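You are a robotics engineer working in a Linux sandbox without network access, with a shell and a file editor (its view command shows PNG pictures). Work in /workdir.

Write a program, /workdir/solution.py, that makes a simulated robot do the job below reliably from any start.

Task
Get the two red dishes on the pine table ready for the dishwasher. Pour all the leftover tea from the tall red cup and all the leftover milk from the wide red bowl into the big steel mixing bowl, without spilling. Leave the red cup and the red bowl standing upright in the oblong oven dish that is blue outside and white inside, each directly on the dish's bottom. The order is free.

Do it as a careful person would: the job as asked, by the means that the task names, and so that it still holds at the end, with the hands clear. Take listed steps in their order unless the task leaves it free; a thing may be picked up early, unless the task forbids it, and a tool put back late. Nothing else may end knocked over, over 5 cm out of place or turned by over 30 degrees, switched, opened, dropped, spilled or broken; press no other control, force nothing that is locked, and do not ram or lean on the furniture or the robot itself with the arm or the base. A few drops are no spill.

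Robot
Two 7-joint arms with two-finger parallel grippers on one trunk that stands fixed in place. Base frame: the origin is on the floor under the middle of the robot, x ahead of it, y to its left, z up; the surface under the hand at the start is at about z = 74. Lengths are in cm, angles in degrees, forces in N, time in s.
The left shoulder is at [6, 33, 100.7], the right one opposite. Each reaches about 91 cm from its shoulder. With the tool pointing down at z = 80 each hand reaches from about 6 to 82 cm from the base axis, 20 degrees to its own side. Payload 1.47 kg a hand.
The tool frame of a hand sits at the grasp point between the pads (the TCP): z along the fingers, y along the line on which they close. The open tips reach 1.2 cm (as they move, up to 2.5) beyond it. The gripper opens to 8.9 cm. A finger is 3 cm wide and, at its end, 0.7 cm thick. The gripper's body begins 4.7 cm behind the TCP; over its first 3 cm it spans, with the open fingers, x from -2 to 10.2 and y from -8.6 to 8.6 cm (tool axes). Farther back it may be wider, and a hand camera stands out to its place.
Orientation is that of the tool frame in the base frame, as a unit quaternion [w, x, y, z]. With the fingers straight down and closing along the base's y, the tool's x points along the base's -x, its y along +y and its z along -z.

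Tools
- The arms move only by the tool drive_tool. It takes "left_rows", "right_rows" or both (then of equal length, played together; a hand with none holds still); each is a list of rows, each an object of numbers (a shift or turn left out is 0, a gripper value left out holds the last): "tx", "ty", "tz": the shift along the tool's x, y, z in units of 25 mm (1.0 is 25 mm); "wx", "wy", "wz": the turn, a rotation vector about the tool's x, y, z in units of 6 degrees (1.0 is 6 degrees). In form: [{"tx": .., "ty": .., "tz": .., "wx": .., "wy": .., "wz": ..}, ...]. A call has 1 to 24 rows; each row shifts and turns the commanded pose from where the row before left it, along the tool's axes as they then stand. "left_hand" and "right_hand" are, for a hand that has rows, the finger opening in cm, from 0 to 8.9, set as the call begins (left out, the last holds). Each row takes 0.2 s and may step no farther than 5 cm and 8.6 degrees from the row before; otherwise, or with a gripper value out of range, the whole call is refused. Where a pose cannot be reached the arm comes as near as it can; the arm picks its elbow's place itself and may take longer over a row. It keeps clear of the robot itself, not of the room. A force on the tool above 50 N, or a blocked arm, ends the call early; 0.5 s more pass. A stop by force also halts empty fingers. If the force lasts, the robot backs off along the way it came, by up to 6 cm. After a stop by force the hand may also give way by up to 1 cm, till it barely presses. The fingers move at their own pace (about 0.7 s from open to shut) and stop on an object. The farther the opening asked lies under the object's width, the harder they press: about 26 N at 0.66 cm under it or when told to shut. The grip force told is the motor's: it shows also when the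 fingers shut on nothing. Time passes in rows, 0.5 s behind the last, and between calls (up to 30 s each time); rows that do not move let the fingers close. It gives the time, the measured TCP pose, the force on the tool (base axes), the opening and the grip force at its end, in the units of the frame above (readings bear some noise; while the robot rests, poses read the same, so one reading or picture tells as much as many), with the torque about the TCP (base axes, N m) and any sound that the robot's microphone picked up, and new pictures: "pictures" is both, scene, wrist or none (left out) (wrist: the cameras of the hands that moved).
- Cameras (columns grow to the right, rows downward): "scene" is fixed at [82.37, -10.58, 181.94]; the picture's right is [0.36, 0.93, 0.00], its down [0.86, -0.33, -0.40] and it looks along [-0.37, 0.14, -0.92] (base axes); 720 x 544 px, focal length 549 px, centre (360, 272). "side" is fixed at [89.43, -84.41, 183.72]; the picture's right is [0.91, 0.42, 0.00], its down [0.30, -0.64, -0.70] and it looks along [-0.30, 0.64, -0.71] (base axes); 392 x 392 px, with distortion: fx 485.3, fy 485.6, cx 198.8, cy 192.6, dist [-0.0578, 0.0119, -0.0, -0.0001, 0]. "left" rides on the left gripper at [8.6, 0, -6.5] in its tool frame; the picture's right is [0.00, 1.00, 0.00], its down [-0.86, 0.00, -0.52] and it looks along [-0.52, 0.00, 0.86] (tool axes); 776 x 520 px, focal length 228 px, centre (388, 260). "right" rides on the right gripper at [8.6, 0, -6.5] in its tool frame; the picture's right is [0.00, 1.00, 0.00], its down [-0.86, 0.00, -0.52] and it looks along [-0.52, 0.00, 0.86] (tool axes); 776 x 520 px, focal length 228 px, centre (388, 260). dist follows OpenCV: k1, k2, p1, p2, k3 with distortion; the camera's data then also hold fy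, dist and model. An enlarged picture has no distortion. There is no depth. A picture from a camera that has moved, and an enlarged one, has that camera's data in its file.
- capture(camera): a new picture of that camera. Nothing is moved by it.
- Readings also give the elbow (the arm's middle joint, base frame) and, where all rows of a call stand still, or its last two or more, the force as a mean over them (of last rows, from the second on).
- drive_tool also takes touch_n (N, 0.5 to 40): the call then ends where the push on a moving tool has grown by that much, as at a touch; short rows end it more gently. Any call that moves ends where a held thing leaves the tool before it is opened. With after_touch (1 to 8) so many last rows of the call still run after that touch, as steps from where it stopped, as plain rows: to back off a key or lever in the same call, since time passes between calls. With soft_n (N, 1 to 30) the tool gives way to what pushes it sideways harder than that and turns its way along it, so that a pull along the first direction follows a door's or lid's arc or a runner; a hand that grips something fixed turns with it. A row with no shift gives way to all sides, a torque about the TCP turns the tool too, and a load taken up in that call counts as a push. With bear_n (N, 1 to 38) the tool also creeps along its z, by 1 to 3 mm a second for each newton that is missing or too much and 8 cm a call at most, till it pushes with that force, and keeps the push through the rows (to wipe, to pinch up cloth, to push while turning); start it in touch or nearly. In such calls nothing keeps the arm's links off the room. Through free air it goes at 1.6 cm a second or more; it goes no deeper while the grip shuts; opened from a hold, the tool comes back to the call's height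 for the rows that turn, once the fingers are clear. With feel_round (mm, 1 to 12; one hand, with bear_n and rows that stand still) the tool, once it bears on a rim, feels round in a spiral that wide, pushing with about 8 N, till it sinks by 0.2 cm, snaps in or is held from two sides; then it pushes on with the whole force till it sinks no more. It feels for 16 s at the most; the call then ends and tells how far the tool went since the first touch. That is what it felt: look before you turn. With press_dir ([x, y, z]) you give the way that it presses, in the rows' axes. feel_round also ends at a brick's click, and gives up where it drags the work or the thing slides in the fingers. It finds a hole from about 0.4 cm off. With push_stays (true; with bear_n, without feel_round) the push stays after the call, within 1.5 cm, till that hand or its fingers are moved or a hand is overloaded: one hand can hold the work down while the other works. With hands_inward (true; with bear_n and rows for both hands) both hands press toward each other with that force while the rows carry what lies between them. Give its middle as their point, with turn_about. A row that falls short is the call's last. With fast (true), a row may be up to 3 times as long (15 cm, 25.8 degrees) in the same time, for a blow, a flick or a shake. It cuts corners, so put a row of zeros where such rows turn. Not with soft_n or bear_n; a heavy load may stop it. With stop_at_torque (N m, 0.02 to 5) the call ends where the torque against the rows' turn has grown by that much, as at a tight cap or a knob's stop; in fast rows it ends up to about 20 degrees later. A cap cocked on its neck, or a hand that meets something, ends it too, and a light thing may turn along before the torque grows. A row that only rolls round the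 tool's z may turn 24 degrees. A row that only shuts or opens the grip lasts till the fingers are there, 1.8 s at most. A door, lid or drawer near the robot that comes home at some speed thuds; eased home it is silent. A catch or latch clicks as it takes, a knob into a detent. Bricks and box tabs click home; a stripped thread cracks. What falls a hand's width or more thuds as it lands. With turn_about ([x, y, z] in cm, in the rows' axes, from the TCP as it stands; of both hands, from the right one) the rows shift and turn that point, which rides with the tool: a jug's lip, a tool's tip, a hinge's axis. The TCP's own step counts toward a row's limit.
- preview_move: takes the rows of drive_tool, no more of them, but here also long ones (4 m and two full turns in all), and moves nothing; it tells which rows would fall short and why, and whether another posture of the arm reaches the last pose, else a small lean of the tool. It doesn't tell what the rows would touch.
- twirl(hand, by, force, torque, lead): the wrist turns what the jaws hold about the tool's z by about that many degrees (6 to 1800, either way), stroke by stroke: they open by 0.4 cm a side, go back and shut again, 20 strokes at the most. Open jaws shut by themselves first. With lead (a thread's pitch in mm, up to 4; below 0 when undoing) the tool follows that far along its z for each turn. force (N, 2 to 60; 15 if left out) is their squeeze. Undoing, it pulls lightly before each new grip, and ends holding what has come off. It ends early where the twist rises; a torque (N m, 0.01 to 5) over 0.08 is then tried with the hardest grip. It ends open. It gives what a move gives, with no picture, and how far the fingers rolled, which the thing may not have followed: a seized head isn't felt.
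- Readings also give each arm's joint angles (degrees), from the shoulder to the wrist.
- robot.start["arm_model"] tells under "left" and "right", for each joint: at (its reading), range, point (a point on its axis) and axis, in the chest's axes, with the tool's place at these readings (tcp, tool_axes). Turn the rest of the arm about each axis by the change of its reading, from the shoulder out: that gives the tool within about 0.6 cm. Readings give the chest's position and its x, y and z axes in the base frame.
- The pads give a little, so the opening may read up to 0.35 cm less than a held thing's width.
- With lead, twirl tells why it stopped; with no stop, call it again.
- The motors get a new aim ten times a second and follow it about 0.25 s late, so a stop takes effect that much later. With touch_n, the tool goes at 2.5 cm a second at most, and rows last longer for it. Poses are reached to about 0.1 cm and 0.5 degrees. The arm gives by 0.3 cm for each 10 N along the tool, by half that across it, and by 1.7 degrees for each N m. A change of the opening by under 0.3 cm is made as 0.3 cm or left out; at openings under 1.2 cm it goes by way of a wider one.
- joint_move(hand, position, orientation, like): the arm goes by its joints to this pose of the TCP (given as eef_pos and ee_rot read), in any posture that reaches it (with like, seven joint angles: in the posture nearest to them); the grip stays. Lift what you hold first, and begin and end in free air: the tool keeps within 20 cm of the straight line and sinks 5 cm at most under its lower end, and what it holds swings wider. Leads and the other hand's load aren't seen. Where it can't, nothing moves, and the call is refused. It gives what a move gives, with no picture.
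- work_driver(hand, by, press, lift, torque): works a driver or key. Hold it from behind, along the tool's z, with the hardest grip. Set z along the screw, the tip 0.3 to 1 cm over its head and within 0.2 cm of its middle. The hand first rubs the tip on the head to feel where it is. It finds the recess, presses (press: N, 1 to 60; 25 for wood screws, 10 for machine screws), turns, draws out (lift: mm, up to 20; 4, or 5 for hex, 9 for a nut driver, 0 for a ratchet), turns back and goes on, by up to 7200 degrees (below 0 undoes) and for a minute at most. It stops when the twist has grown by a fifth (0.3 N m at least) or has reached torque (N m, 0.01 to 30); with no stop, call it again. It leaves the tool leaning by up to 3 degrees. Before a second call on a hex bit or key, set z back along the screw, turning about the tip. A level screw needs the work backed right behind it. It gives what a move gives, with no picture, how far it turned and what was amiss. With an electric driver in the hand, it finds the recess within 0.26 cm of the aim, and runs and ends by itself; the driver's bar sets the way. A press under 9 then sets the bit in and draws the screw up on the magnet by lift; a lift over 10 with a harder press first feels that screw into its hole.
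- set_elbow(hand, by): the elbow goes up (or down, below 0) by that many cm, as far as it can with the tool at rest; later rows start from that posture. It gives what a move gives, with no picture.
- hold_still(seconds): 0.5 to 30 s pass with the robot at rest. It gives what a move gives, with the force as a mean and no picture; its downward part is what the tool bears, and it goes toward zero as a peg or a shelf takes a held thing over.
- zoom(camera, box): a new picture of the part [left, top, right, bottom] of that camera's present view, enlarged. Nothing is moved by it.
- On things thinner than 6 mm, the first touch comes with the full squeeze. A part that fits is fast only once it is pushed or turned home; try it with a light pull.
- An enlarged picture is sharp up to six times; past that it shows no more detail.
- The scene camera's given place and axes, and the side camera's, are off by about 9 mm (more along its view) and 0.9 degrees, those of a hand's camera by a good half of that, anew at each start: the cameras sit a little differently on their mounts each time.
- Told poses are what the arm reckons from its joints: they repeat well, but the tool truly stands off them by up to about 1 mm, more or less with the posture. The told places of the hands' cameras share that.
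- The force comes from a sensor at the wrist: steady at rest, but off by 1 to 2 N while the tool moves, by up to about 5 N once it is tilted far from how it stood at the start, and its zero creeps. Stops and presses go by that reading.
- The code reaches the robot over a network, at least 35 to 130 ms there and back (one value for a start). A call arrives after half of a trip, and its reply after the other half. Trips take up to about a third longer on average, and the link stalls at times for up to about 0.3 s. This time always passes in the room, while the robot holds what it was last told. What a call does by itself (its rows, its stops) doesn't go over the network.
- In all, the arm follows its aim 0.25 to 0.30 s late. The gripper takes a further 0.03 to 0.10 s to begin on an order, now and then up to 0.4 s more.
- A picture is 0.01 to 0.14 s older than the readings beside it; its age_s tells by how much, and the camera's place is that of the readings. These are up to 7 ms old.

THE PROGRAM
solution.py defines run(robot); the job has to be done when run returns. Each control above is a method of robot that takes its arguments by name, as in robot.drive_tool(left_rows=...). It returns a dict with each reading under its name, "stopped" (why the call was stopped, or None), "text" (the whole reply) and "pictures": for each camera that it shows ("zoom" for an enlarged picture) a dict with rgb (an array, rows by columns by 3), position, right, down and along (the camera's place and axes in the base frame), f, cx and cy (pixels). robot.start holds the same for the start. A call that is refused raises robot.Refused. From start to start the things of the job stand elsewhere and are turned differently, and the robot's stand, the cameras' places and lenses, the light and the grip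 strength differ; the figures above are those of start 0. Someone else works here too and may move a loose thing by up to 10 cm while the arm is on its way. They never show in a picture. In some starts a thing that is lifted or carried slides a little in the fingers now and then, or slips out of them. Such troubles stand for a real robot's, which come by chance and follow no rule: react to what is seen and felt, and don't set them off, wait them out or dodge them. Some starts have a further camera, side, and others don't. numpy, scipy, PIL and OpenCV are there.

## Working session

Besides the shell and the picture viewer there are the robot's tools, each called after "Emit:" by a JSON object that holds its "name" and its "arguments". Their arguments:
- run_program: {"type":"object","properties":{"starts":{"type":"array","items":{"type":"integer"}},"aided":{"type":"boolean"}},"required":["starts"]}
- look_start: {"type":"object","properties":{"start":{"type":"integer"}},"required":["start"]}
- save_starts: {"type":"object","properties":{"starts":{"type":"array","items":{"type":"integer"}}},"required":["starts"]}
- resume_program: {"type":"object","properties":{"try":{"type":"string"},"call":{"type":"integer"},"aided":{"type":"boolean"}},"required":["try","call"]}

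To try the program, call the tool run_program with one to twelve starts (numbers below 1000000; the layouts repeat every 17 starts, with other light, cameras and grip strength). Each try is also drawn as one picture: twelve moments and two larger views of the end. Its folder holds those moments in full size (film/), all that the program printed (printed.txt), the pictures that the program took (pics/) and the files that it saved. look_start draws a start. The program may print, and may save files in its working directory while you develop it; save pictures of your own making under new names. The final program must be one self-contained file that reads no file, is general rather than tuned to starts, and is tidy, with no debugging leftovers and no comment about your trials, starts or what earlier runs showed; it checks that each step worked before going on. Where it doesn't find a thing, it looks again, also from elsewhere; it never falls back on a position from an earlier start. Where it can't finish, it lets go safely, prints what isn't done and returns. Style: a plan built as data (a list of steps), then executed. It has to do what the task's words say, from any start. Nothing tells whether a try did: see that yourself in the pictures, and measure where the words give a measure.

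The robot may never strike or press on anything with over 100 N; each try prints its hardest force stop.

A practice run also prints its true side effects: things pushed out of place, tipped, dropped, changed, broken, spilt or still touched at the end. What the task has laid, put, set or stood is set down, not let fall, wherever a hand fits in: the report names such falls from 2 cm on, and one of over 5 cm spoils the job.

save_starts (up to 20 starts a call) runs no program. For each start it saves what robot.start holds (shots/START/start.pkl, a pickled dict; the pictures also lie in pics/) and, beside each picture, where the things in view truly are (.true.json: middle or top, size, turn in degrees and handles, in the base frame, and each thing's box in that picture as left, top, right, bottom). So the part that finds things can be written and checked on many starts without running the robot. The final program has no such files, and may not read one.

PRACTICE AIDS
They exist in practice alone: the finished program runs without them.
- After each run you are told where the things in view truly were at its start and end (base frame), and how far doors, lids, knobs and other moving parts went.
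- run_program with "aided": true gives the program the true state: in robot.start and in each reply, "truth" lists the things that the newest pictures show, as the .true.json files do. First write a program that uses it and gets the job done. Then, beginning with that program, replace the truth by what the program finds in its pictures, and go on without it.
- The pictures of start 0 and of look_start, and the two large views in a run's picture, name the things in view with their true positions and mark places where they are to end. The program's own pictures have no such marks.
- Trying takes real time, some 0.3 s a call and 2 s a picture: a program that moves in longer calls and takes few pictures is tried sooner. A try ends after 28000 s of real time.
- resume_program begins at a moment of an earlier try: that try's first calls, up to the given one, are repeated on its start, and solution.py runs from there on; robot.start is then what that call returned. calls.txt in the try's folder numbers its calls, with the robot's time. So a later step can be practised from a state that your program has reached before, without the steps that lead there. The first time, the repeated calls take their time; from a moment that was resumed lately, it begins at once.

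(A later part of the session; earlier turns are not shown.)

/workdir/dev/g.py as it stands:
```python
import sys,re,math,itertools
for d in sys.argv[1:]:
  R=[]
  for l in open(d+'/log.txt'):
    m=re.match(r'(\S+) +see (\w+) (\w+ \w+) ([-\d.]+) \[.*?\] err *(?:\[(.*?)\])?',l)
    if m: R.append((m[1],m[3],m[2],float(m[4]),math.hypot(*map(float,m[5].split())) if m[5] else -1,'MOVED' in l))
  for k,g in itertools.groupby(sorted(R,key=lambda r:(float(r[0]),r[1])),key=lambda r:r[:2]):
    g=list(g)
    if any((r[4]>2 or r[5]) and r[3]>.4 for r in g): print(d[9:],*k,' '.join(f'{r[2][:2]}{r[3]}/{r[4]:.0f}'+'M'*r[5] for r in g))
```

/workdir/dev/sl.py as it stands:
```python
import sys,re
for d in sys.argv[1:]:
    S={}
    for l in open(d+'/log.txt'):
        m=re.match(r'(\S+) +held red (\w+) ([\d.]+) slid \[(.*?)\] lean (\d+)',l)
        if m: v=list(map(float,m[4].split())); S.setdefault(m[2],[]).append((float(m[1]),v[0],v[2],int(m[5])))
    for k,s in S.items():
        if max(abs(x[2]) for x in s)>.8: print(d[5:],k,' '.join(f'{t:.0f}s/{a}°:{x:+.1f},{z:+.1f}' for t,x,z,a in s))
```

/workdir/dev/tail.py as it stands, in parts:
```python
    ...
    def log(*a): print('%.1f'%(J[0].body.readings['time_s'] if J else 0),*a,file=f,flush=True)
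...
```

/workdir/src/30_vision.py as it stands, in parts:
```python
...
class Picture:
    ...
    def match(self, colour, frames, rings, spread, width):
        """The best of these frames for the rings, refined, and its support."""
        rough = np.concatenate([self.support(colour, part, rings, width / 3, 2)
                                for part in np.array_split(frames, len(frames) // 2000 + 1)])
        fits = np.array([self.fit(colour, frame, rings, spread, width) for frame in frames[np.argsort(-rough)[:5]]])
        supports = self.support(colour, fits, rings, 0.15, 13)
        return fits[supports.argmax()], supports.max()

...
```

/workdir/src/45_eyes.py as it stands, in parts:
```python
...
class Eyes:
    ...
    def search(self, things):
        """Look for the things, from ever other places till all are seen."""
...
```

Emit:
{"name": "run_program", "arguments": {"starts": [8,25,15,28,20,24,26,31], "aided": true}}

```text
start 8: the program ran to its end; ended at 208 s after 120 calls; force stops 0; side effects: none; picture: runs/017_start8/film.png
truly, at the start (base frame, cm): red cup middle [32.3, -17.7, 81.3], turned -41.0 degrees; steel mixing bowl middle [81.1, -20.8, 80.2], turned -178.0 degrees; oven dish middle [34.1, 15.3, 77.0], turned 103.0 degrees; red bowl middle [66.0, 20.7, 78.5], turned -4.0 degrees
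truly, at the end (base frame, cm): red cup middle [35.8, 7.9, 81.9], turned -40.0 degrees; steel mixing bowl middle [81.1, -20.8, 80.2], turned -178.0 degrees; oven dish middle [34.1, 15.3, 77.0], turned 103.0 degrees; red bowl middle [32.5, 21.1, 79.1], turned 24.0 degrees
faults ['nowaybowl']
take the red bowl: injected
all done

start 25: the program ran to its end; ended at 255 s after 151 calls; force stops 0; side effects: none; picture: runs/017_start25/film.png
truly, at the start (base frame, cm): red cup middle [32.3, -17.7, 81.3], turned -41.0 degrees; steel mixing bowl middle [81.1, -20.8, 80.2], turned -178.0 degrees; oven dish middle [34.1, 15.3, 77.0], turned 103.0 degrees; red bowl middle [66.0, 20.7, 78.5], turned -4.0 degrees
truly, at the end (base frame, cm): red cup middle [38.0, 8.5, 81.9], turned -22.0 degrees; steel mixing bowl middle [81.1, -20.8, 80.2], turned -178.0 degrees; oven dish middle [34.1, 15.3, 77.0], turned 103.0 degrees; red bowl middle [32.3, 21.3, 79.1], turned 79.0 degrees
faults ['ghostdishbowl', 'ghostdishcup', 'ghoststeelbowl', 'ghoststeelcup']
take the red cup: the red cup has slid in the fingers
take the red cup: the red cup has slid in the fingers
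all done

start 15: the program ran to its end; ended at 172 s after 104 calls; force stops 0; side effects: none; picture: runs/017_start15/film.png
truly, at the start (base frame, cm): red cup middle [49.0, -30.3, 81.3], turned -64.0 degrees; steel mixing bowl middle [66.5, -9.1, 80.2], turned 87.0 degrees; oven dish middle [29.5, -12.7, 77.0], turned 83.0 degrees; red bowl middle [65.5, 15.5, 78.5], turned 91.0 degrees
truly, at the end (base frame, cm): red cup middle [31.4, -20.0, 81.9], turned -27.0 degrees; steel mixing bowl middle [66.5, -9.1, 80.2], turned 87.0 degrees; oven dish middle [29.5, -12.7, 77.0], turned 83.0 degrees; red bowl middle [30.6, -6.2, 79.1], turned -7.0 degrees
faults ['ghostdishbowl', 'ghostdishcup', 'ghoststeelbowl', 'ghoststeelcup', 'noside']
all done

start 28: the program ran to its end; ended at 160 s after 108 calls; force stops 0; side effects: none; picture: runs/017_start28/film.png
truly, at the start (base frame, cm): red cup middle [75.7, -33.2, 81.3], turned 110.0 degrees; steel mixing bowl middle [81.3, -11.7, 80.2], turned 4.0 degrees; oven dish middle [43.2, -4.4, 77.0], turned -82.0 degrees; red bowl middle [64.4, 29.0, 78.5], turned 118.0 degrees
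truly, at the end (base frame, cm): red cup middle [46.1, -10.7, 81.9], turned -166.0 degrees; steel mixing bowl middle [81.3, -11.7, 80.2], turned 4.0 degrees; oven dish middle [43.2, -4.4, 77.0], turned -82.0 degrees; red bowl middle [41.9, 1.8, 79.1], turned 85.0 degrees
faults ['ghostdishbowl', 'ghostdishcup', 'ghoststeelbowl', 'ghoststeelcup']
all done

start 20: the program ran to its end; ended at 189 s after 114 calls; force stops 0; side effects: none; picture: runs/017_start20/film.png
truly, at the start (base frame, cm): red cup middle [34.1, -40.5, 81.3], turned 22.0 degrees; steel mixing bowl middle [71.5, -26.6, 80.2], turned -74.0 degrees; oven dish middle [34.5, 7.9, 77.0], turned 161.0 degrees; red bowl middle [63.2, 0.8, 78.5], turned 91.0 degrees
truly, at the end (base frame, cm): red cup middle [26.9, 8.4, 81.9], turned 33.0 degrees; steel mixing bowl middle [71.5, -26.6, 80.2], turned -74.0 degrees; oven dish middle [34.5, 7.9, 77.0], turned 161.0 degrees; red bowl middle [41.1, 5.9, 79.1], turned 78.0 degrees
faults ['ghostbowl', 'ghostcup', 'ghostdishbowl', 'ghostdishcup', 'ghoststeelbowl', 'ghoststeelcup', 'noside']
take the red bowl: the red bowl has been moved
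take the red cup: the red cup has been moved
all done

start 24: the program ran to its end; ended at 186 s after 125 calls; force stops 0; side effects: none; picture: runs/017_start24/film.png
truly, at the start (base frame, cm): red cup middle [50.1, -16.7, 81.3], turned -104.0 degrees; steel mixing bowl middle [77.4, -23.9, 80.2], turned -106.0 degrees; oven dish middle [32.1, -8.5, 77.0], turned 88.0 degrees; red bowl middle [62.7, 5.9, 78.5], turned 178.0 degrees
truly, at the end (base frame, cm): red cup middle [34.2, -16.1, 81.9], turned -69.0 degrees; steel mixing bowl middle [77.4, -23.9, 80.2], turned -106.0 degrees; oven dish middle [32.1, -8.5, 77.0], turned 88.0 degrees; red bowl middle [32.1, -2.3, 79.1], turned -115.0 degrees
faults ['ghostbowl', 'ghostcup', 'ghostdishbowl', 'ghostdishcup', 'ghoststeelbowl', 'ghoststeelcup']
take the red bowl: the red bowl has been moved
take the red cup: the red cup has been moved
all done

start 26: the program ran to its end; ended at 168 s after 103 calls; force stops 0; side effects: none; picture: runs/017_start26/film.png
truly, at the start (base frame, cm): red cup middle [39.1, -38.7, 81.3], turned 150.0 degrees; steel mixing bowl middle [78.4, -20.8, 80.2], turned 173.0 degrees; oven dish middle [44.9, -15.6, 77.0], turned 1.0 degrees; red bowl middle [44.6, 16.1, 78.5], turned 87.0 degrees
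truly, at the end (base frame, cm): red cup middle [37.2, -18.3, 81.9], turned -166.0 degrees; steel mixing bowl middle [78.4, -20.8, 80.2], turned 173.0 degrees; oven dish middle [44.9, -15.6, 77.0], turned 1.0 degrees; red bowl middle [51.1, -13.0, 79.1], turned 79.0 degrees
faults ['ghostdishbowl', 'ghostdishcup', 'ghoststeelbowl', 'ghoststeelcup', 'noside']
all done

start 31: the program ran to its end; ended at 170 s after 106 calls; force stops 0; side effects: none; picture: runs/017_start31/film.png
truly, at the start (base frame, cm): red cup middle [68.8, -34.4, 81.3], turned -150.0 degrees; steel mixing bowl middle [80.4, -13.2, 80.2], turned -86.0 degrees; oven dish middle [34.4, -27.1, 77.0], turned 74.0 degrees; red bowl middle [47.9, 25.1, 78.5], turned 165.0 degrees
truly, at the end (base frame, cm): red cup middle [34.3, -35.5, 81.9], turned -132.0 degrees; steel mixing bowl middle [80.4, -13.2, 80.2], turned -86.0 degrees; oven dish middle [34.4, -27.1, 77.0], turned 74.0 degrees; red bowl middle [35.6, -21.4, 79.1], turned -178.0 degrees
faults ['ghostdishbowl', 'ghostdishcup', 'ghoststeelbowl', 'ghoststeelcup', 'noside']
all done
```

```bash
cd /workdir && python dev/g.py runs/017_* | cut -c1-130 | awk 'NR<=70'; python dev/sl.py runs/017_start25 runs/013_start14 | grep cup | cut -c1-420; grep -B4 -A1 "held red cup" runs/017_start25/log.txt | grep -v see | head -24 | cut -c1-130
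```

```text
start15 33.9 steel bowl sc0.94/0M
start15 70.0 oven dish sc0.77/0M
start15 116.0 steel bowl sc0.94/0M
start15 150.1 oven dish sc0.65/0M
start20 18.5 red bowl ri0.75/0M sc0.6/0
start20 43.1 steel bowl sc0.64/1M
start20 79.3 oven dish sc0.54/0M
start20 109.0 red cup ri0.93/0M sc0.89/0
start20 133.5 steel bowl sc0.6/1M
start20 166.2 oven dish sc0.74/0M
start24 19.8 red bowl ri0.9/0M sc0.68/0
start24 45.1 steel bowl sc0.8/0M si0.86/0M
start24 81.3 oven dish sc0.76/0M si0.76/0M
start24 110.5 red cup ri0.74/0M sc0.91/0
start24 133.3 steel bowl sc0.79/0M si0.82/0M
start24 164.1 oven dish sc0.64/0M si0.58/1M
start25 38.8 steel bowl sc0.68/0M si0.57/0M
start25 77.8 oven dish sc0.82/0M si0.55/0M
start25 197.1 steel bowl sc0.68/0M si0.39/1M
start25 231.2 oven dish sc0.72/0M si0.27/15M
start26 35.8 steel bowl sc0.77/0M
start26 70.3 oven dish sc0.72/0M
start26 115.0 steel bowl sc0.77/0M
start26 143.0 oven dish sc0.71/0M
start28 33.4 steel bowl sc0.96/0M
start28 65.3 oven dish sc0.82/0M si0.63/1M
start28 109.0 steel bowl sc0.73/0M si0.75/1M
start28 138.2 oven dish sc0.19/4M si0.54/1M
start31 35.9 steel bowl sc0.58/1M
start31 72.3 oven dish sc0.53/7M
start31 74.9 oven dish sc0.73/1M
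start31 114.0 steel bowl sc0.6/1M
start31 147.7 oven dish sc0.64/1M
017_start25 cup 120s/0°:+0.1,+3.2 122s/1°:+0.2,+3.1 131s/0°:+0.2,+3.0 154s/2°:+0.2,+2.1 156s/2°:+0.2,+2.0 166s/1°:+0.3,+1.9 189s/1°:-0.1,-0.4 197s/0°:-0.3,-0.7 201s/1°:-0.3,-0.8 205s/31°:-0.3,-1.1 209s/73°:-0.4,-1.1 213s/115°:-0.4,-1.1 214s/115°:-0.4,-1.1 219s/115°:-0.5,-1.1 226s/1°:-0.3,-1.1 231s/1°:-0.2,-1.1 234s/0°:-0.2,-1.1 245s/0°:-0.3,-1.1
013_start14 cup 109s/2°:+0.1,+2.4 111s/3°:+0.1,+2.4 120s/0°:+0.1,+2.4 141s/1°:-0.1,+0.1 145s/0°:+0.0,+0.0 149s/31°:-0.1,+0.1 153s/73°:-0.1,+0.1 157s/115°:-0.1,+0.1 158s/115°:-0.1,+0.1 165s/115°:-0.1,+0.1 170s/1°:+0.0,+0.0 177s/0°:-0.1,+0.1 188s/1°:-0.1,+0.1 291s/0°:-0.0,+0.1 299s/1°:-0.0,+0.0 304s/32°:+0.0,+0.1 308s/74°:+0.1,+0.1 312s/115°:+0.1,+0.0 314s/115°:+0.0,+0.1 318s/115°:+0.0,+0.1 326s/1°:+0.0,+0.0 332s/3°:-0
114.8 drive r [ 32.6 -18.4  84.2] F [ 0.3 -0.1 -0.2] gap 8.84  
117.1 drive r [ 32.7 -18.4  84.2] F [ 0.5  0.  -0.2] gap 6.92  
120.0 drive r [ 32.6 -18.4 101.2] F [ 0.  0. -2.] gap 7.04  
120.0   held red cup 0.85 slid [0.1 0.1 3.2] lean 0 z 87.8 err [ 0.  -0.2  0.2] 2
121.9 hold [[0.1, 0.1, -1.9]]
121.9   held red cup 0.85 slid [0.2 0.1 3.1] lean 1 z 87.8 err [ 0.1 -0.3  0.2] 2
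128.4 drive r [ 32.5 -18.2  88.5] F [ 0.2  0.2 -1.8] gap 7.04  
130.9 drive r [ 32.5 -18.2  87.6] F [ 0.2  0.  -0.4] gap 7.04 stopped in row 10 (right hand): the force on the tool changed by as 
130.9   held red cup 0.85 slid [0.2 0.1 3. ] lean 0 z 74.4 err [ 0.1 -0.4  0.3] 2
132.5 drive r [ 32.5 -18.2  87.6] F [ 0.2  0.1 -0.4] gap 8.87  
--
149.3 drive r [ 32.6 -17.8  84.3] F [ 0.3 -0.1 -0.3] gap 8.87  
151.4 drive r [ 32.6 -17.8  84.3] F [ 0.2 -0.1 -0.3] gap 6.83  
154.3 drive r [ 32.7 -17.8 101.2] F [ 0.1  0.  -1.9] gap 6.95  
154.3   held red cup 0.88 slid [0.2 0.1 2.1] lean 2 z 88.9 err [ 0.1 -0.1  0.1] 2
156.2 hold [[0.1, 0.1, -1.8]]
156.2   held red cup 0.88 slid [0.2 0.1 2. ] lean 2 z 88.9 err [ 0.1 -0.2  0.2] 2
163.2 drive r [ 32.4 -17.5  87.4] F [ 0.4  0.2 -1.8] gap 6.95  
166.0 drive r [ 32.4 -17.6  86.5] F [0.2 0.1 0.1] gap 6.95 stopped in row 11 (right hand): the force on the tool changed by as muc
166.0   held red cup 0.88 slid [0.3 0.1 1.9] lean 1 z 74.3 err [ 0.  -0.2  0.2] 2
167.6 drive r [ 32.4 -17.6  86.5] F [ 0.1  0.  -0.1] gap 8.87  
--
184.5 drive r [ 32.4 -17.3  84.2] F [ 0.2  0.2 -0.3] gap 8.87  
186.3 drive r [ 32.4 -17.3  84.3] F [ 0.4  0.1 -0.3] gap 6.8  
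```

```bash
cd /workdir && cat > dev/gap.py <<'EOF'
import sys,re,glob
R=[]
for d in sorted(glob.glob('runs/009_*')+glob.glob('runs/01*')+glob.glob('runs/02*')):
    try: L=[l for l in open(d+'/log.txt') if ' drive ' in l or 'held red cup' in l or 'see' in l]
    except FileNotFoundError: continue
    D=[(i,re.match(r'(\S+) drive (\w) \[(.*?)\] F \[(.*?)\] gap ([\d.]+)',l)) for i,l in enumerate(L) if ' drive ' in l]
    for (i,a),(j,b),(k,c) in zip(D,D[1:],D[2:]):
        if float(a[5])>8.5 and 6<float(b[5])<7.5 and k+1<len(L):
            m=re.search(r'slid \[(.*?)\] lean (\d+)',L[k+1]); e=re.search(r'err \[(.*?)\]',L[j-1])
            if m: R.append((float(b[5]),float(c[5]),float(m[1].split()[2]),round(float(b[1])-float(a[1]),1),d[5:].replace('start',''),b[2],b[3].split()[2],b[4]))
R.sort()
for r in R:
    if r[2]>.4 or r[0]>6.85: print(*r)
print(' '.join(f'{r[0]}/{r[1]}' for r in R if not(r[2]>.4 or r[0]>6.85)))
EOF
python dev/gap.py
```

```text
6.83 6.95 2.1 2.1 017_25 r 84.3  0.2 -0.1 -0.3
6.83 6.96 2.4 1.7 013_14 r 84.1  0.  -0.9  0.5
6.84 6.84 0.6 2.2 015_8 r 84.2  1.  -0.4 -1.3
6.86 6.86 -0.1 1.7 011_30 r 84.2 -0.3  0.4 -0.2
6.86 6.86 -0.0 1.7 014_1039 r 84.2 -1.  -0.4  1.9
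6.87 6.87 0.0 1.6 016_20 r 84.1 -0.7  0.1 -1.4
6.88 6.8 -0.7 2.0 015_8 r 84.2  1.   0.2 -0.1
6.88 6.88 -0.6 1.6 015_8 r 84.3  0.9 -0.1 -1.2
6.88 6.88 -0.6 1.7 015_8 r 84.2  1.3 -0.4 -1.6
6.88 6.88 -0.6 1.7 015_8 r 84.3  1.2 -0.4 -1.2
6.88 6.88 -0.6 2.1 015_8 r 84.2  0.8  0.4 -0.1
6.88 6.88 -0.6 2.1 015_8 r 84.3  1.2 -0.4 -1.4
6.88 6.88 -0.6 2.2 015_8 r 84.3  1.  -0.2 -0.1
6.88 6.88 -0.1 1.8 016_8 r 84.2 0.8 0.1 0.1
6.88 6.88 -0.1 2.2 015_8 r 84.2 0.9 0.1 0.1
6.88 6.88 0.0 1.6 010_10 r 84.2 -0.3  0.1  0.6
6.88 6.88 -0.0 1.7 015_9 r 84.2 -6.7 -2.5 -1.2
6.88 6.88 -0.0 1.7 017_8 r 84.2 0.8 0.3 0. 
6.88 6.88 0.1 2.1 014_1033 r 84.3 -0.1 -0.5  0.2
6.88 6.88 0.2 2.0 015_8 r 84.2  0.8 -0.4 -0.9
6.88 6.92 -0.2 2.0 015_8 r 84.2  0.8  0.2 -0.3
6.88 6.92 -0.2 2.1 015_8 r 84.2  1.1  0.2 -0.1
6.88 6.92 -0.1 1.7 015_8 r 84.2  1.  -0.1  0.5
6.89 6.83 0.0 1.7 010_13 r 84.3 0.2 0.7 0.8
6.89 6.89 0.1 1.8 011_27 r 84.2  0.4 -0.2 -0.3
6.91 6.84 -0.0 1.7 014_1044 r 84.2  0.2 -0.8  0.3
6.91 6.91 -0.1 2.0 011_29 r 84.2 -0.5 -1.3  0.1
6.91 6.91 0.1 1.6 011_24 r 84.2 0.2 0.7 0.3
6.91 6.91 0.1 1.6 017_26 r 84.2  1.2 -1.3  0.5
6.91 6.91 0.1 2.0 011_26 r 84.2  1.1 -1.2  0.3
6.91 6.91 0.2 1.5 017_24 r 84.2 0.1 0.9 0.1
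6.91 6.91 0.2 1.6 016_24 r 84.3 0.3 0.7 0.3
6.92 6.8 -0.0 1.8 016_25 r 84.3  0.5  0.1 -0.3
6.92 6.83 -0.0 1.8 011_25 r 84.2  0.1 -0.1 -0.3
6.92 6.84 -0.6 1.7 015_8 r 84.2  0.6  0.1 -1.3
6.92 6.88 -0.6 2.2 015_8 r 84.2  0.9 -0.2 -1.4
6.92 6.88 -0.1 1.7 011_21 r 84.1  0.1  0.1 -0.3
6.92 6.88 0.0 1.8 014_1038 r 84.3 -0.5 -0.7 -0.4
6.92 6.88 0.1 1.7 014_1043 r 84.2  0.1 -0.1  0.6
6.92 6.92 -0.7 1.7 015_8 r 84.2  0.8 -0.2  0. 
6.92 6.92 -0.7 1.7 015_8 r 84.2  1.   0.2 -0.1
6.92 6.92 -0.7 1.7 015_8 r 84.2 1.5 0.2 0.4
6.92 6.92 -0.6 1.7 015_8 r 84.3  0.9 -0.4 -1.2
6.92 6.92 -0.6 1.7 015_8 r 84.3  1.  -0.3  2.9
6.92 6.92 -0.6 1.8 015_8 r 84.2  0.5 -0.6 -0.8
6.92 6.92 -0.6 1.8 015_8 r 84.3 0.9 0.1 3. 
6.92 6.92 -0.6 2.1 015_8 r 84.2  0.9  0.  -1.3
6.92 6.92 -0.5 1.7 015_8 r 84.2  0.9 -0.1 -0.5
6.92 6.92 -0.5 2.3 015_8 r 84.3  0.8 -0.3  3.3
6.92 6.92 -0.1 1.6 010_9 r 84.2 -6.8 -2.1 -1.7
6.92 6.92 -0.1 1.6 013_9 r 84.2 -6.7 -2.5 -1.8
6.92 6.92 -0.1 1.8 016_25 r 84.2 -0.4  0.3 -0.2
6.92 6.92 -0.0 1.8 012_4 r 84.2 -1.2  0.4 -0.7
6.92 6.92 0.0 2.2 013_4 r 84.2 -1.4  0.9 -0.7
6.92 6.92 0.0 2.4 016_9 r 84.2 -3.   0.3 -2.5
6.92 6.92 0.1 1.7 013_7 r 84.2  0.7 -0.4  0.7
6.92 6.92 0.1 1.8 010_19 r 84.2 -0.2  0.  -0.1
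6.92 6.92 0.2 2.1 012_7 r 84.3  0.4 -0.7  3.5
6.92 7.04 3.2 2.3 017_25 r 84.2  0.5  0.  -0.2
6.93 6.89 0.0 1.8 011_23 r 84.2  0.5 -0.4 -0.2
6.93 6.93 -0.1 2.0 014_1041 r 84.1 -0.2  0.1 -0.4
6.93 6.93 0.0 1.6 015_14 r 84.2 -0.5 -1.1  0.2
6.93 6.93 0.0 1.8 013_12 r 84.2 -0.3  0.5 -0.7
6.93 6.93 0.0 2.2 015_14 r 84.8 -0.5 -0.9  1. 
6.93 6.93 0.1 1.7 010_18 r 84.2  1.8  1.8 -0.3
6.93 6.93 0.1 2.3 010_12 r 84.2 -0.9  0.7 -1.2
6.93 7.04 3.8 1.7 009_1 r 84.2 0.  0.1 0.1
6.94 6.94 0.1 1.6 011_28 r 84.3 0.3 0.1 0.6
6.94 6.94 0.1 1.6 016_28 r 84.3 0.2 0.1 0.5
6.94 6.94 0.1 1.6 017_28 r 84.3 0.1 0.2 0.6
6.94 6.94 0.1 1.7 014_1040 r 84.3  3.5 -0.3  3.9
6.95 6.95 -0.2 1.8 010_16 r 84.1 -5.3 -0.3  0.4
6.95 6.95 0.0 1.9 015_17 r 84.2  0.7  0.  -1.1
6.95 6.95 -0.0 2.1 014_1037 r 84.3 -0.2  0.5  0.6
6.95 6.95 0.0 2.4 012_17 r 84.2  0.9 -0.5 -0.8
6.95 7.07 1.5 2.2 010_17 r 84.2  1.3 -0.3 -0.7
6.96 6.92 0.0 2.1 010_11 r 84.3 -0.1  0.2  0.1
6.96 6.92 0.0 2.1 016_15 r 84.2 -1.1  0.3  0. 
6.96 6.96 -0.1 1.8 012_6 r 84.1 -0.3 -0.4 -1. 
6.96 6.96 -0.1 2.0 012_11 r 84.2 0. 0. 0.
6.96 6.96 -0.1 2.0 015_11 r 84.2 -0.6  0.4 -0.2
6.96 6.96 -0.0 1.7 016_15 r 84.2 -0.7 -0.2  0. 
6.96 6.96 -0.0 1.7 017_15 r 84.2 -0.7  0.2  0.3
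6.96 6.96 0.0 1.8 010_15 l 85.8  0.   0.  -0.2
6.96 6.96 0.0 2.1 013_6 r 84.3 -0.5 -0.4 -0.6
6.96 6.96 0.0 2.4 015_6 r 84.2  0.   0.3 -0.3
6.96 6.96 0.1 1.9 014_1035 l 85.8 -0.4  0.8 -1.3
6.96 6.96 0.1 2.0 009_3 r 84.3 -0.1 -0.7  0.7
6.96 6.96 0.2 1.6 013_3 r 84.3  0.1 -0.3  0.7
6.97 6.97 0.0 2.0 016_20 r 84.2 -0.3 -0.1 -1.2
6.97 6.97 -0.0 2.3 015_9 r 84.2 -3.1  0.3 -2.6
6.97 6.97 -0.0 2.4 011_32 l 85.7  0.7 -0.2  0.6
6.97 6.97 -0.0 2.4 012_32 l 85.7  0.8 -0.2  0.2
6.97 6.97 0.1 2.0 013_32 l 85.7  0.6 -0.4  0.5
6.97 6.97 0.1 2.0 014_1036 r 84.2 -2.2 -0.7 -0.3
6.97 6.97 0.1 2.0 017_20 r 84.2 -0.3 -0.2 -1.2
7.03 7.0 0.1 1.8 013_14 r 86.3 -0.3 -0.7  0.3
7.04 7.04 0.2 2.1 013_6 l 86.3 1.6 1.  0.2
7.07 7.07 -0.1 2.2 015_6 l 86.4 1.1 1.1 2.9
6.76/6.72 6.76/6.76 6.76/6.76 6.76/6.76 6.79/6.75 6.79/6.76 6.79/6.79 6.79/6.79 6.79/6.79 6.8/6.77 6.8/6.8 6.8/6.8 6.8/6.8 6.8/6.8 6.8/6.8 6.8/6.8 6.81/6.81 6.83/6.83 6.83/6.83 6.83/6.83 6.83/6.83 6.84/6.76 6.84/6.84 6.84/6.84 6.84/6.84 6.84/6.84 6.84/6.84 6.85/6.85
```

```bash
cd /workdir && for r in 010_start9 010_start16 014_start1040; do echo $r; grep "drive\|joint" runs/$r/log.txt | grep -B5 -A2 -m1 "gap 6\.[0-9]" | cut -c1-120; done
```

```text
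010_start9
83.9 drive r [ 53.4 -20.8 103. ] F [-2.3 -0.8 -0.4] gap 4.0  
95.0 joint r [ 38.2 -45.9 103. ] F [-6.5 -2.2 -2.1] gap 4.0  [ -47.    4.   -7.  118.   45.  110. -140.]
96.9 drive r [ 38.2 -45.9 103. ] F [-6.6 -2.1 -1.8] gap 8.83  
100.3 drive r [ 37.9 -45.8  87.7] F [-6.3 -2.2 -1.7] gap 8.83  
102.3 drive r [ 39.  -39.7  84.2] F [-6.8 -2.3 -2. ] gap 8.83  
103.9 drive r [ 39.1 -39.7  84.2] F [-6.8 -2.1 -1.7] gap 6.92  
106.7 drive r [ 39.  -39.7 101.2] F [-6.8 -2.4 -3.1] gap 6.92  
112.5 drive r [ 73.6 -19.3 101.1] F [-6.5 -1.7 -4.7] gap 6.92  
010_start16
86.9 drive r [ 36.   -9.3 103. ] F [ 0.3 -0.1  1.1] gap 4.0  
97.1 joint r [ 51.1 -30.1 103. ] F [-5.  -0.2  0.5] gap 4.0  [ -21.    8.   -4.  114.   59.   96. -129.]
98.7 drive r [ 51.1 -30.1 103. ] F [-4.9  0.3  0.6] gap 8.88  
102.3 drive r [ 51.1 -29.7  87.7] F [-5.2  0.   0.5] gap 8.88  
104.4 drive r [ 51.5 -23.3  84.1] F [-5.1 -0.2  0.4] gap 8.88  
106.2 drive r [ 51.5 -23.3  84.1] F [-5.3 -0.3  0.4] gap 6.95  
109.0 drive r [ 51.5 -23.3 101.2] F [-5.4 -0.2 -1.2] gap 6.95  
112.5 drive r [ 68.3 -17.9 101. ] F [-7.1 -0.1 -3.1] gap 6.95  
014_start1040
88.6 drive r [ 32.3   7.5 103. ] F [ 1.2 -0.5 -0.5] gap 4.0  
102.9 joint r [ 34.6 -48.5 103. ] F [ 4.1 -0.1  0.8] gap 4.0  [ -46.    9.  -11.  111.   37.  119. -148.]
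104.3 drive r [ 34.6 -48.5 103. ] F [ 3.9 -0.1  0.8] gap 8.83  
108.0 drive r [ 34.1 -47.6  87.7] F [ 3.7 -0.7  0.7] gap 8.83  
110.0 drive r [ 34.2 -41.4  84.3] F [ 4.  -0.5  0.8] gap 8.83  
111.7 drive r [ 34.1 -41.4  84.3] F [ 3.5 -0.3  3.9] gap 6.94  
114.5 drive r [ 34.2 -41.4 101.2] F [ 4.  -0.5 -0.5] gap 6.94  
119.9 drive r [ 67.3 -24.9 101.2] F [ 5.5 -0.7 -2.2] gap 6.91  
```

```bash
cd /workdir && cat > dev/build.py <<'EOF'
import glob,ast,re,collections
src='\n\n'.join(open(f).read().strip('\n')+'\n' for f in sorted(glob.glob('/workdir/src/*.py')))
open('/workdir/solution.py','w').write(src)
t=ast.parse(src); uses=collections.Counter()
for n in ast.walk(t):
    if isinstance(n,ast.Name) and isinstance(n.ctx,ast.Load): uses[n.id]+=1
    if isinstance(n,ast.Attribute) and isinstance(n.ctx,ast.Load): uses[n.attr]+=1
for n in ast.walk(t):
    names=[n.name] if isinstance(n,(ast.FunctionDef,ast.ClassDef)) else [a.asname or a.name for a in n.names] if isinstance(n,(ast.Import,ast.ImportFrom)) else [n.id] if isinstance(n,ast.Name) and isinstance(n.ctx,ast.Store) else [n.attr] if isinstance(n,ast.Attribute) and isinstance(n.ctx,ast.Store) else [n.arg] if isinstance(n,ast.arg) else []
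    for x in names:
        if not uses[x] and not x.startswith('_'): print('unused',x,n.lineno)
for i,l in enumerate(src.split('\n'),1):
    if len(l)>120: print('long',i,len(l))
print(len(src.split('\n')),'lines')
EOF
python dev/build.py; sed -n '/^# -* looking/,$p' solution.py
```

```text
unused run 1286
1303 lines
# ---------------------------------------------------------------- looking

LOOKOUTS = ((10, 32), (-25, 48))  # heading and reach of the places from which a hand looks over the table
DOUBT = 0.2                       # so much more support it takes to believe that a thing has been moved


@dataclass
class Sight:
    """A pose found in a picture, and how well the picture bears it out."""
    at: np.ndarray
    support: float
    doubt: float = 0.0

    def trust(self):
        return self.support - self.doubt


class Eyes:
    """The cameras, and what they tell of the world."""

    def __init__(self, body, hands, world):
        self.body, self.hands, self.world = body, hands, world
        self.cameras = {name: Camera() for name in body.robot.start["pictures"]}
        self.fixed = sorted(set(self.cameras) - {hand.name for hand in hands})

    def develop(self, name, data):
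        picture = Picture(self.cameras[name], data)
        for hand in self.hands:
            if hand.name != name:
                picture.hide(*hand.balls())
            elif hand.gap > OPEN - 0.15 and not picture.camera.mount_known:
                picture.learn_mount(hand.tool)
        return picture

    def pictures(self, names):
        return (self.develop(name, self.body.picture(name)) for name in names)

    def begin(self):
        """Find everything in the first pictures, having set the fixed cameras right by those of the hands."""
        pictures = {name: self.develop(name, data) for name, data in self.body.robot.start["pictures"].items()}
        for name in self.fixed:
            found = [(thing, *pictures[name].find(thing)) for thing in THINGS]
            pairs = [(at, *pictures[hand.name].find(thing, at, 5))
                     for thing, at, support in found if support > SEEN for hand in self.hands]
            offsets = [(close - at)[:3, 3] for at, close, support in pairs if support > SURE]
            if offsets:
                self.cameras[name].shift = np.median(offsets, 0)
        self.update(THINGS, [pictures[name] for name in self.fixed])
        self.world.clutter = find_clutter(pictures.values(), self.world)

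    def single_out(self, thing, picture):
        """The picture without the other red vessels, which hide the thing or run into it."""
        return picture.without(carry_all(at, other.rings(24) * 1.1) for other, at in self.world.poses.items()
                               if other is not thing and other.colour == "red")

    def sight(self, thing, picture):
        """Where a picture shows a thing: in its old place, near it, or anywhere if it has none."""
        old, picture = self.world.poses.get(thing), self.single_out(thing, picture)
        if old is None:
            return Sight(*picture.find(thing))
        stayed, moved = Sight(*picture.find(thing, old)), Sight(*picture.find(thing, old, 13), DOUBT)
        return max(stayed, moved, key=Sight.trust)

    def update(self, things, pictures, enough=SEEN):
        """Note where the things stand, from as many of the pictures as it takes. Tells which weren't seen.

        With enough trust, a glimpse of a thing in its old place also counts as seeing it.
        """
        best = dict.fromkeys(things, Sight(None, 0))
        for picture in pictures:
            for thing in things:
                if best[thing].trust() < SURE:
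                    best[thing] = max(best[thing], self.sight(thing, picture), key=Sight.trust)
            if all(sight.trust() >= SURE for sight in best.values()):
                break
        for thing, sight in best.items():
            if sight.support >= SEEN:
                self.world.stand(thing, sight.at)
        return [thing for thing, sight in best.items() if sight.support < SEEN and sight.trust() < enough]

    def look(self, things, *cameras, enough=SEEN):
        """Look for the things with these cameras, or else with the fixed ones. Tells which weren't seen."""
        return self.update(things, self.pictures(cameras or self.fixed), enough) if things else []

    def search(self, things):
        """Look for the things, from ever other places till all are seen."""
        missing = self.look(self.look(things), *(hand.name for hand in self.hands))
        free = [hand for hand in self.hands if not hand.grip]
        if missing:
            for hand in free:
                hand.park()
            missing = self.look(missing)
        for hand, lookout in product(free, LOOKOUTS):
            if missing:
                with suppress(Trouble):
                    hand.point_down(*lookout)
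                    missing = self.look(missing, hand.name)
                hand.park()
        if missing:
            for thing in missing:
                self.world.poses.pop(thing, None)
            raise Trouble("can't see the " + " or the ".join(thing.name for thing in missing))

    def inspect(self, hand):
        """See how the vessel now sits between the fingers."""
        grip = hand.grip
        picture = self.single_out(grip.vessel, next(self.pictures([hand.name])))
        hold, support = picture.find_held(grip.vessel, hand.tool, grip.hold)
        if support < GLIMPSED:
            raise Trouble(f"the {grip.vessel.name} doesn't sit in the hand as it should")
        grip.hold = hold


# ---------------------------------------------------------------- the job

class Job:
    """What can be done with the vessels, and what has been done so far."""

    def __init__(self, robot):
        self.body, self.world = Body(robot), World()
        self.hands = [Hand(self.body, name) for name in ("left", "right")]
        self.eyes = Eyes(self.body, self.hands, self.world)
        self.emptied, self.out_of_reach = set(), set()
        self.approaches, self.checked = Counter(), False
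        self.eyes.begin()

    def holder(self, vessel):
        return next((hand for hand in self.hands if hand.grip and hand.grip.vessel is vessel), None)

    def others(self, vessel):
        return [thing for thing in self.world.poses if thing is not vessel]

    def is_in_reach(self, vessel):
        return vessel not in self.out_of_reach

    def is_taken(self, vessel):
        return bool(self.holder(vessel)) or self.is_stood(vessel)

    def is_poured(self, vessel):
        return vessel in self.emptied

    def is_stood(self, vessel):
        return self.is_poured(vessel) and self.world.in_dish(vessel)

    def is_clear(self, _):
        return self.checked and all(hand.parked for hand in self.hands)

    def spots(self, vessel):
        """Where in the dish the vessel may stand. A vessel still to come is left the end nearer to its arm."""
        free_end = None
        for other in HANDLING:
            if other is not vessel and other in self.world.poses and not self.is_stood(other):
                foot = self.world.poses[other][:3, 3]
                free_end = min((hand.arm.shoulder for hand in self.hands), key=lambda point: length(point - foot))
        return dish_spots(vessel, self.world, free_end)

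    def hover(self, vessel, spots, pouring):
        """Bring a hand over the vessel, ready for the best grip. Tells the hand, the vessel's frame and the hold."""
        plans = [(hand, plan_job(hand.arm, vessel, self.world, spots, pouring)) for hand in self.hands]
        picks = [(hand, plan[k]) for hand, plan in plans for k in range(len(plan))]
        picks.sort(key=lambda pick: pick[1].cost)
        self.approaches[vessel] += 1
        for hand, pick in in_turn(picks, (self.approaches[vessel] - 1) // 2):
            for other in self.hands:
                if other is not hand:
                    other.park()
            at = pose(self.world.poses[vessel][:3, 3], (pick.path[-1] @ inverse(pick.hold))[:3, :3])
            with suppress(Trouble):
                hand.swing_to(pick.path[0], pick.before)
                if hand.reaches([*approach_stops(vessel, at, pick.hold), pick.path[-1]]):
                    hand.set_fingers(HANDLING[vessel].opening)
                    return hand, at, pick.hold
        raise NoWay(f"no arm has a clear way with the {vessel.name} from where it stands")

    def pick_up(self, vessel, spots, pouring):
        """Close in on the vessel, looking again at each stop, grip it and lift it. Tells the hand."""
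        planned = dict(self.world.poses)
        hand, at, hold = self.hover(vessel, spots, pouring)
        self.eyes.look(self.others(vessel))
        for stop in (1, 2):
            if self.eyes.look([vessel], hand.name):
                raise Trouble(f"the {hand.name} hand doesn't see the {vessel.name}")
            if moved := self.world.moved(planned, 2.5):
                raise Trouble(f"the {moved[0].name} has been moved")
            at[:3, 3] = self.world.poses[vessel][:3, 3]
            stops = approach_stops(vessel, at, hold)
            hand.way_out = list(stops[stop - 1::-1])
            hand.move(*stops[stop - 1:stop + 1], step=2.5)
        sight = self.eyes.sight(vessel, next(self.eyes.pictures([hand.name])))
        if sight.support < GLIMPSED or apart(sight.at, self.world.poses[vessel])[0] > 1.2:
            raise Trouble(f"the {vessel.name} isn't where the fingers would close")
        hand.set_fingers(0)
        hand.grip, hand.way_out = Grip(vessel, hold, hold, at), []
        del self.world.poses[vessel]
        hand.feel_grip()
        hand.bring(at_height(at, TRAVEL), step=2.5)
        self.check_grip(hand)
        return hand

    def take(self, vessel):
        """Pick the vessel up in a way from which the rest of its job can be done."""
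        self.checked, full = False, not self.is_poured(vessel)
        self.eyes.search([vessel, DISH] + [STEEL] * full)
        try:
            if not self.is_stood(vessel):
                self.pick_up(vessel, self.spots(vessel), pouring=full)
        except NoWay:
            self.out_of_reach.add(vessel)
            raise

    def shift(self, vessel):
        """Move the vessel to the middle of the table, where either arm can take it over."""
        self.out_of_reach.discard(vessel)
        spots = middle_spots(vessel, self.world)
        hand = self.pick_up(vessel, spots, pouring=False)
        path = self.carry_over(hand, lambda: plan_places(hand.arm, vessel, self.world, hand.now(), spots))
        self.set_down(hand, path[-1])

    def check_grip(self, hand):
        """A full vessel goes on only in a good grip; an empty one is as safe on its way to the dish as back."""
        self.eyes.inspect(hand)
        vessel = hand.grip.vessel
        least, most = HANDLING[vessel].width
        if not self.is_poured(vessel) and (hand.grip.loose or not least <= hand.gap <= most):
            raise Trouble(f"the {vessel.name} has slid in the fingers")

    def carry_over(self, hand, plan, target=None, enough=SEEN):
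        """Carry the vessel to where a plan begins, anew if things were moved. Tells its poses from there on.

        The target has to be seen again from there, well enough.
        """
        vessel = hand.grip.vessel
        for _ in range(4):
            planned = dict(self.world.poses)
            path = next((path for path in plan().best(12).path if hand.reaches(path)), None)
            if path is None:
                raise Trouble(f"the {hand.name} arm has no clear way on with the {vessel.name}")
            path = path @ inverse(hand.grip.hold)
            hand.bring(path[0], step=3.0)
            if target in self.eyes.look(self.others(vessel), enough=enough):
                self.eyes.search([target])
            self.check_grip(hand)
            if not self.world.moved(planned, 1.5):
                return path
        raise Trouble("the things on the table don't stay in their places")

    def pour(self, vessel):
        """Tip the vessel over the steel bowl till its whole wall slopes down to the lip, and let it drain."""
        hand = self.holder(vessel)

        def plan():
            pours = plan_pours(hand.arm, vessel, self.world, hand.now()).best(12)
            places = plan_places(hand.arm, vessel, self.world, pours, self.spots(vessel)).best(12, each=1)
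            pours = pours[places.origin]
            pours.cost = places.cost
            return pours

        path = self.carry_over(hand, plan, STEEL)
        try:
            for stage in (path[1:5], path[5:9], path[9:], path[-1:]):
                hand.bring(*stage, step=2.0, swing=3.0, eased=False)
                self.eyes.inspect(hand)
            hand.drain()
            self.eyes.inspect(hand)
            if lean(hand.load) < HANDLING[vessel].tilt - 8:
                raise Trouble(f"the {vessel.name} wasn't tipped far enough")
            self.emptied.add(vessel)
        finally:
            if hand.grip:
                hand.bring(*path[lean(path) < lean(hand.load) + 1][::-1], step=2.5, swing=6.0, eased=False)
        self.eyes.inspect(hand)

    def set_down(self, hand, spot):
        """Lower the vessel till it is felt and seen to rest at the spot's height, then let go and withdraw."""
        grip = hand.grip
        for _ in range(3):
            above, below = (at_height(spot, spot[2, 3] + rise) @ grip.hold for rise in (1.2, -1.2))
            touched = hand.tool[2, 3] > above[2, 3] and hand.drive(route([hand.tool, above], 2.0, 5.0), touch_n=6)
            touched = touched or hand.drive(route([hand.tool, below], 0.12), touch_n=3)
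            with suppress(Trouble):
                self.eyes.inspect(hand)
            if touched and abs(hand.load[2, 3] - spot[2, 3]) < 0.9:
                break
        else:
            raise Trouble(f"the {grip.vessel.name} didn't come to rest")
        at = upright(hand.load)
        hand.grip, hand.way_out = None, list(approach_stops(grip.vessel, at, grip.hold)[1::-1])
        self.world.stand(grip.vessel, at)
        hand.set_fingers(HANDLING[grip.vessel].opening)
        hand.withdraw()

    def stand(self, vessel):
        """Stand the vessel on the dish's bottom."""
        hand = self.holder(vessel)

        def plan():
            return plan_places(hand.arm, vessel, self.world, hand.now(), self.spots(vessel))

        self.set_down(hand, self.carry_over(hand, plan, DISH, GLIMPSED)[-1])
        self.eyes.search(self.eyes.look([vessel], hand.name))
        if not self.world.in_dish(vessel):
            raise Trouble(f"the {vessel.name} doesn't stand on the dish's bottom")

    def clear(self, _):
        """Take the hands away and see where everything stands."""
        for hand in self.hands:
            hand.park()
        self.checked = True
        self.eyes.search([DISH, *filter(self.is_poured, HANDLING)])

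    def put_back(self, hand):
        """Set the held vessel down where it stood, or on the nearest free spot."""
        grip, span = hand.grip, np.arange(-8, 9, 2)
        with suppress(Trouble):
            self.eyes.look(self.others(grip.vessel))
            self.eyes.inspect(hand)
        shifts = grid(span, span, [0])
        crowded = np.maximum(grip.vessel.radius + 1 - room(grip.origin[:3, 3] + shifts, self.world, None), 0)
        spot = pose(shifts[np.argmin(length(shifts) + 10 * crowded)]) @ grip.origin
        if length((hand.load - spot)[:2, 3]) > 1.5:
            hand.bring(at_height(upright(hand.load), TRAVEL), at_height(spot, TRAVEL), step=2.5)
        try:
            self.set_down(hand, spot)
        except Trouble:
            self.world.clutter.append((*spot[:2, 3], 1.0))
            raise

    def let_go(self):
        """Get both hands empty and into free air."""
        for hand, _ in product(self.hands, range(3)):
            try:
                if hand.grip:
                    self.body.call("hold_still", seconds=1)
                    hand.feel_grip()
                    self.put_back(hand)
                hand.withdraw()
            except Trouble as trouble:
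                print(f"while letting go: {trouble}")


def in_turn(items, first):
    """All the items, beginning further on."""
    return [items[(first + k) % len(items)] for k in range(len(items))]


# ---------------------------------------------------------------- the plan

@dataclass(frozen=True)
class Step:
    words: str
    do: Callable
    is_done: Callable
    vessel: Round = None


PLAN = [
    Step("bring the red bowl within reach, if need be", Job.shift, Job.is_in_reach, BOWL),
    Step("take the red bowl", Job.take, Job.is_taken, BOWL),
    Step("pour the milk into the steel bowl", Job.pour, Job.is_poured, BOWL),
    Step("stand the red bowl in the oven dish", Job.stand, Job.is_stood, BOWL),
    Step("bring the red cup within reach, if need be", Job.shift, Job.is_in_reach, CUP),
    Step("take the red cup", Job.take, Job.is_taken, CUP),
    Step("pour the tea into the steel bowl", Job.pour, Job.is_poured, CUP),
    Step("stand the red cup in the oven dish", Job.stand, Job.is_stood, CUP),
    Step("take the hands away and check the end", Job.clear, Job.is_clear),
]
TRIES = 8


def next_step(job, tries):
    """The first step that isn't done. A vessel is given up once one of its steps has used up its tries."""
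    given_up = set()
    for step in PLAN:
        if step.vessel not in given_up and not step.is_done(job, step.vessel):
            if tries[step] < TRIES:
                return step
            given_up.add(step.vessel)
    return None


def run(robot):
    """Always do the first step that isn't done, so that whatever comes undone is done again."""
    job, tries = Job(robot), Counter()
    try:
        while step := next_step(job, tries):
            tries[step] += 1
            try:
                step.do(job, step.vessel)
            except Trouble as trouble:
                print(f"{step.words}: {trouble}")
                job.let_go()
                if any(hand.grip for hand in job.hands):
                    break
    finally:
        job.let_go()
        undone = [step.words for step in PLAN if not step.is_done(job, step.vessel)]
        print("not done: " + "; ".join(undone) if undone else "all done")
```

```bash
cd /workdir && python dev/build.py && wc -l solution.py && md5sum solution.py && grep -n "truth\|open(\|import " solution.py | head -30
```

```text
unused run 1286
1303 lines
1302 solution.py
3b1ee35766f10e29cd5841e6c176bd7c  solution.py
5:from collections import Counter
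6:from collections.abc import Callable
7:from contextlib import suppress
8:from copy import copy
9:from dataclasses import dataclass, field
10:from itertools import pairwise, product
12:import cv2
13:import numpy as np
14:from scipy import ndimage
15:from scipy.spatial.transform import Rotation
```

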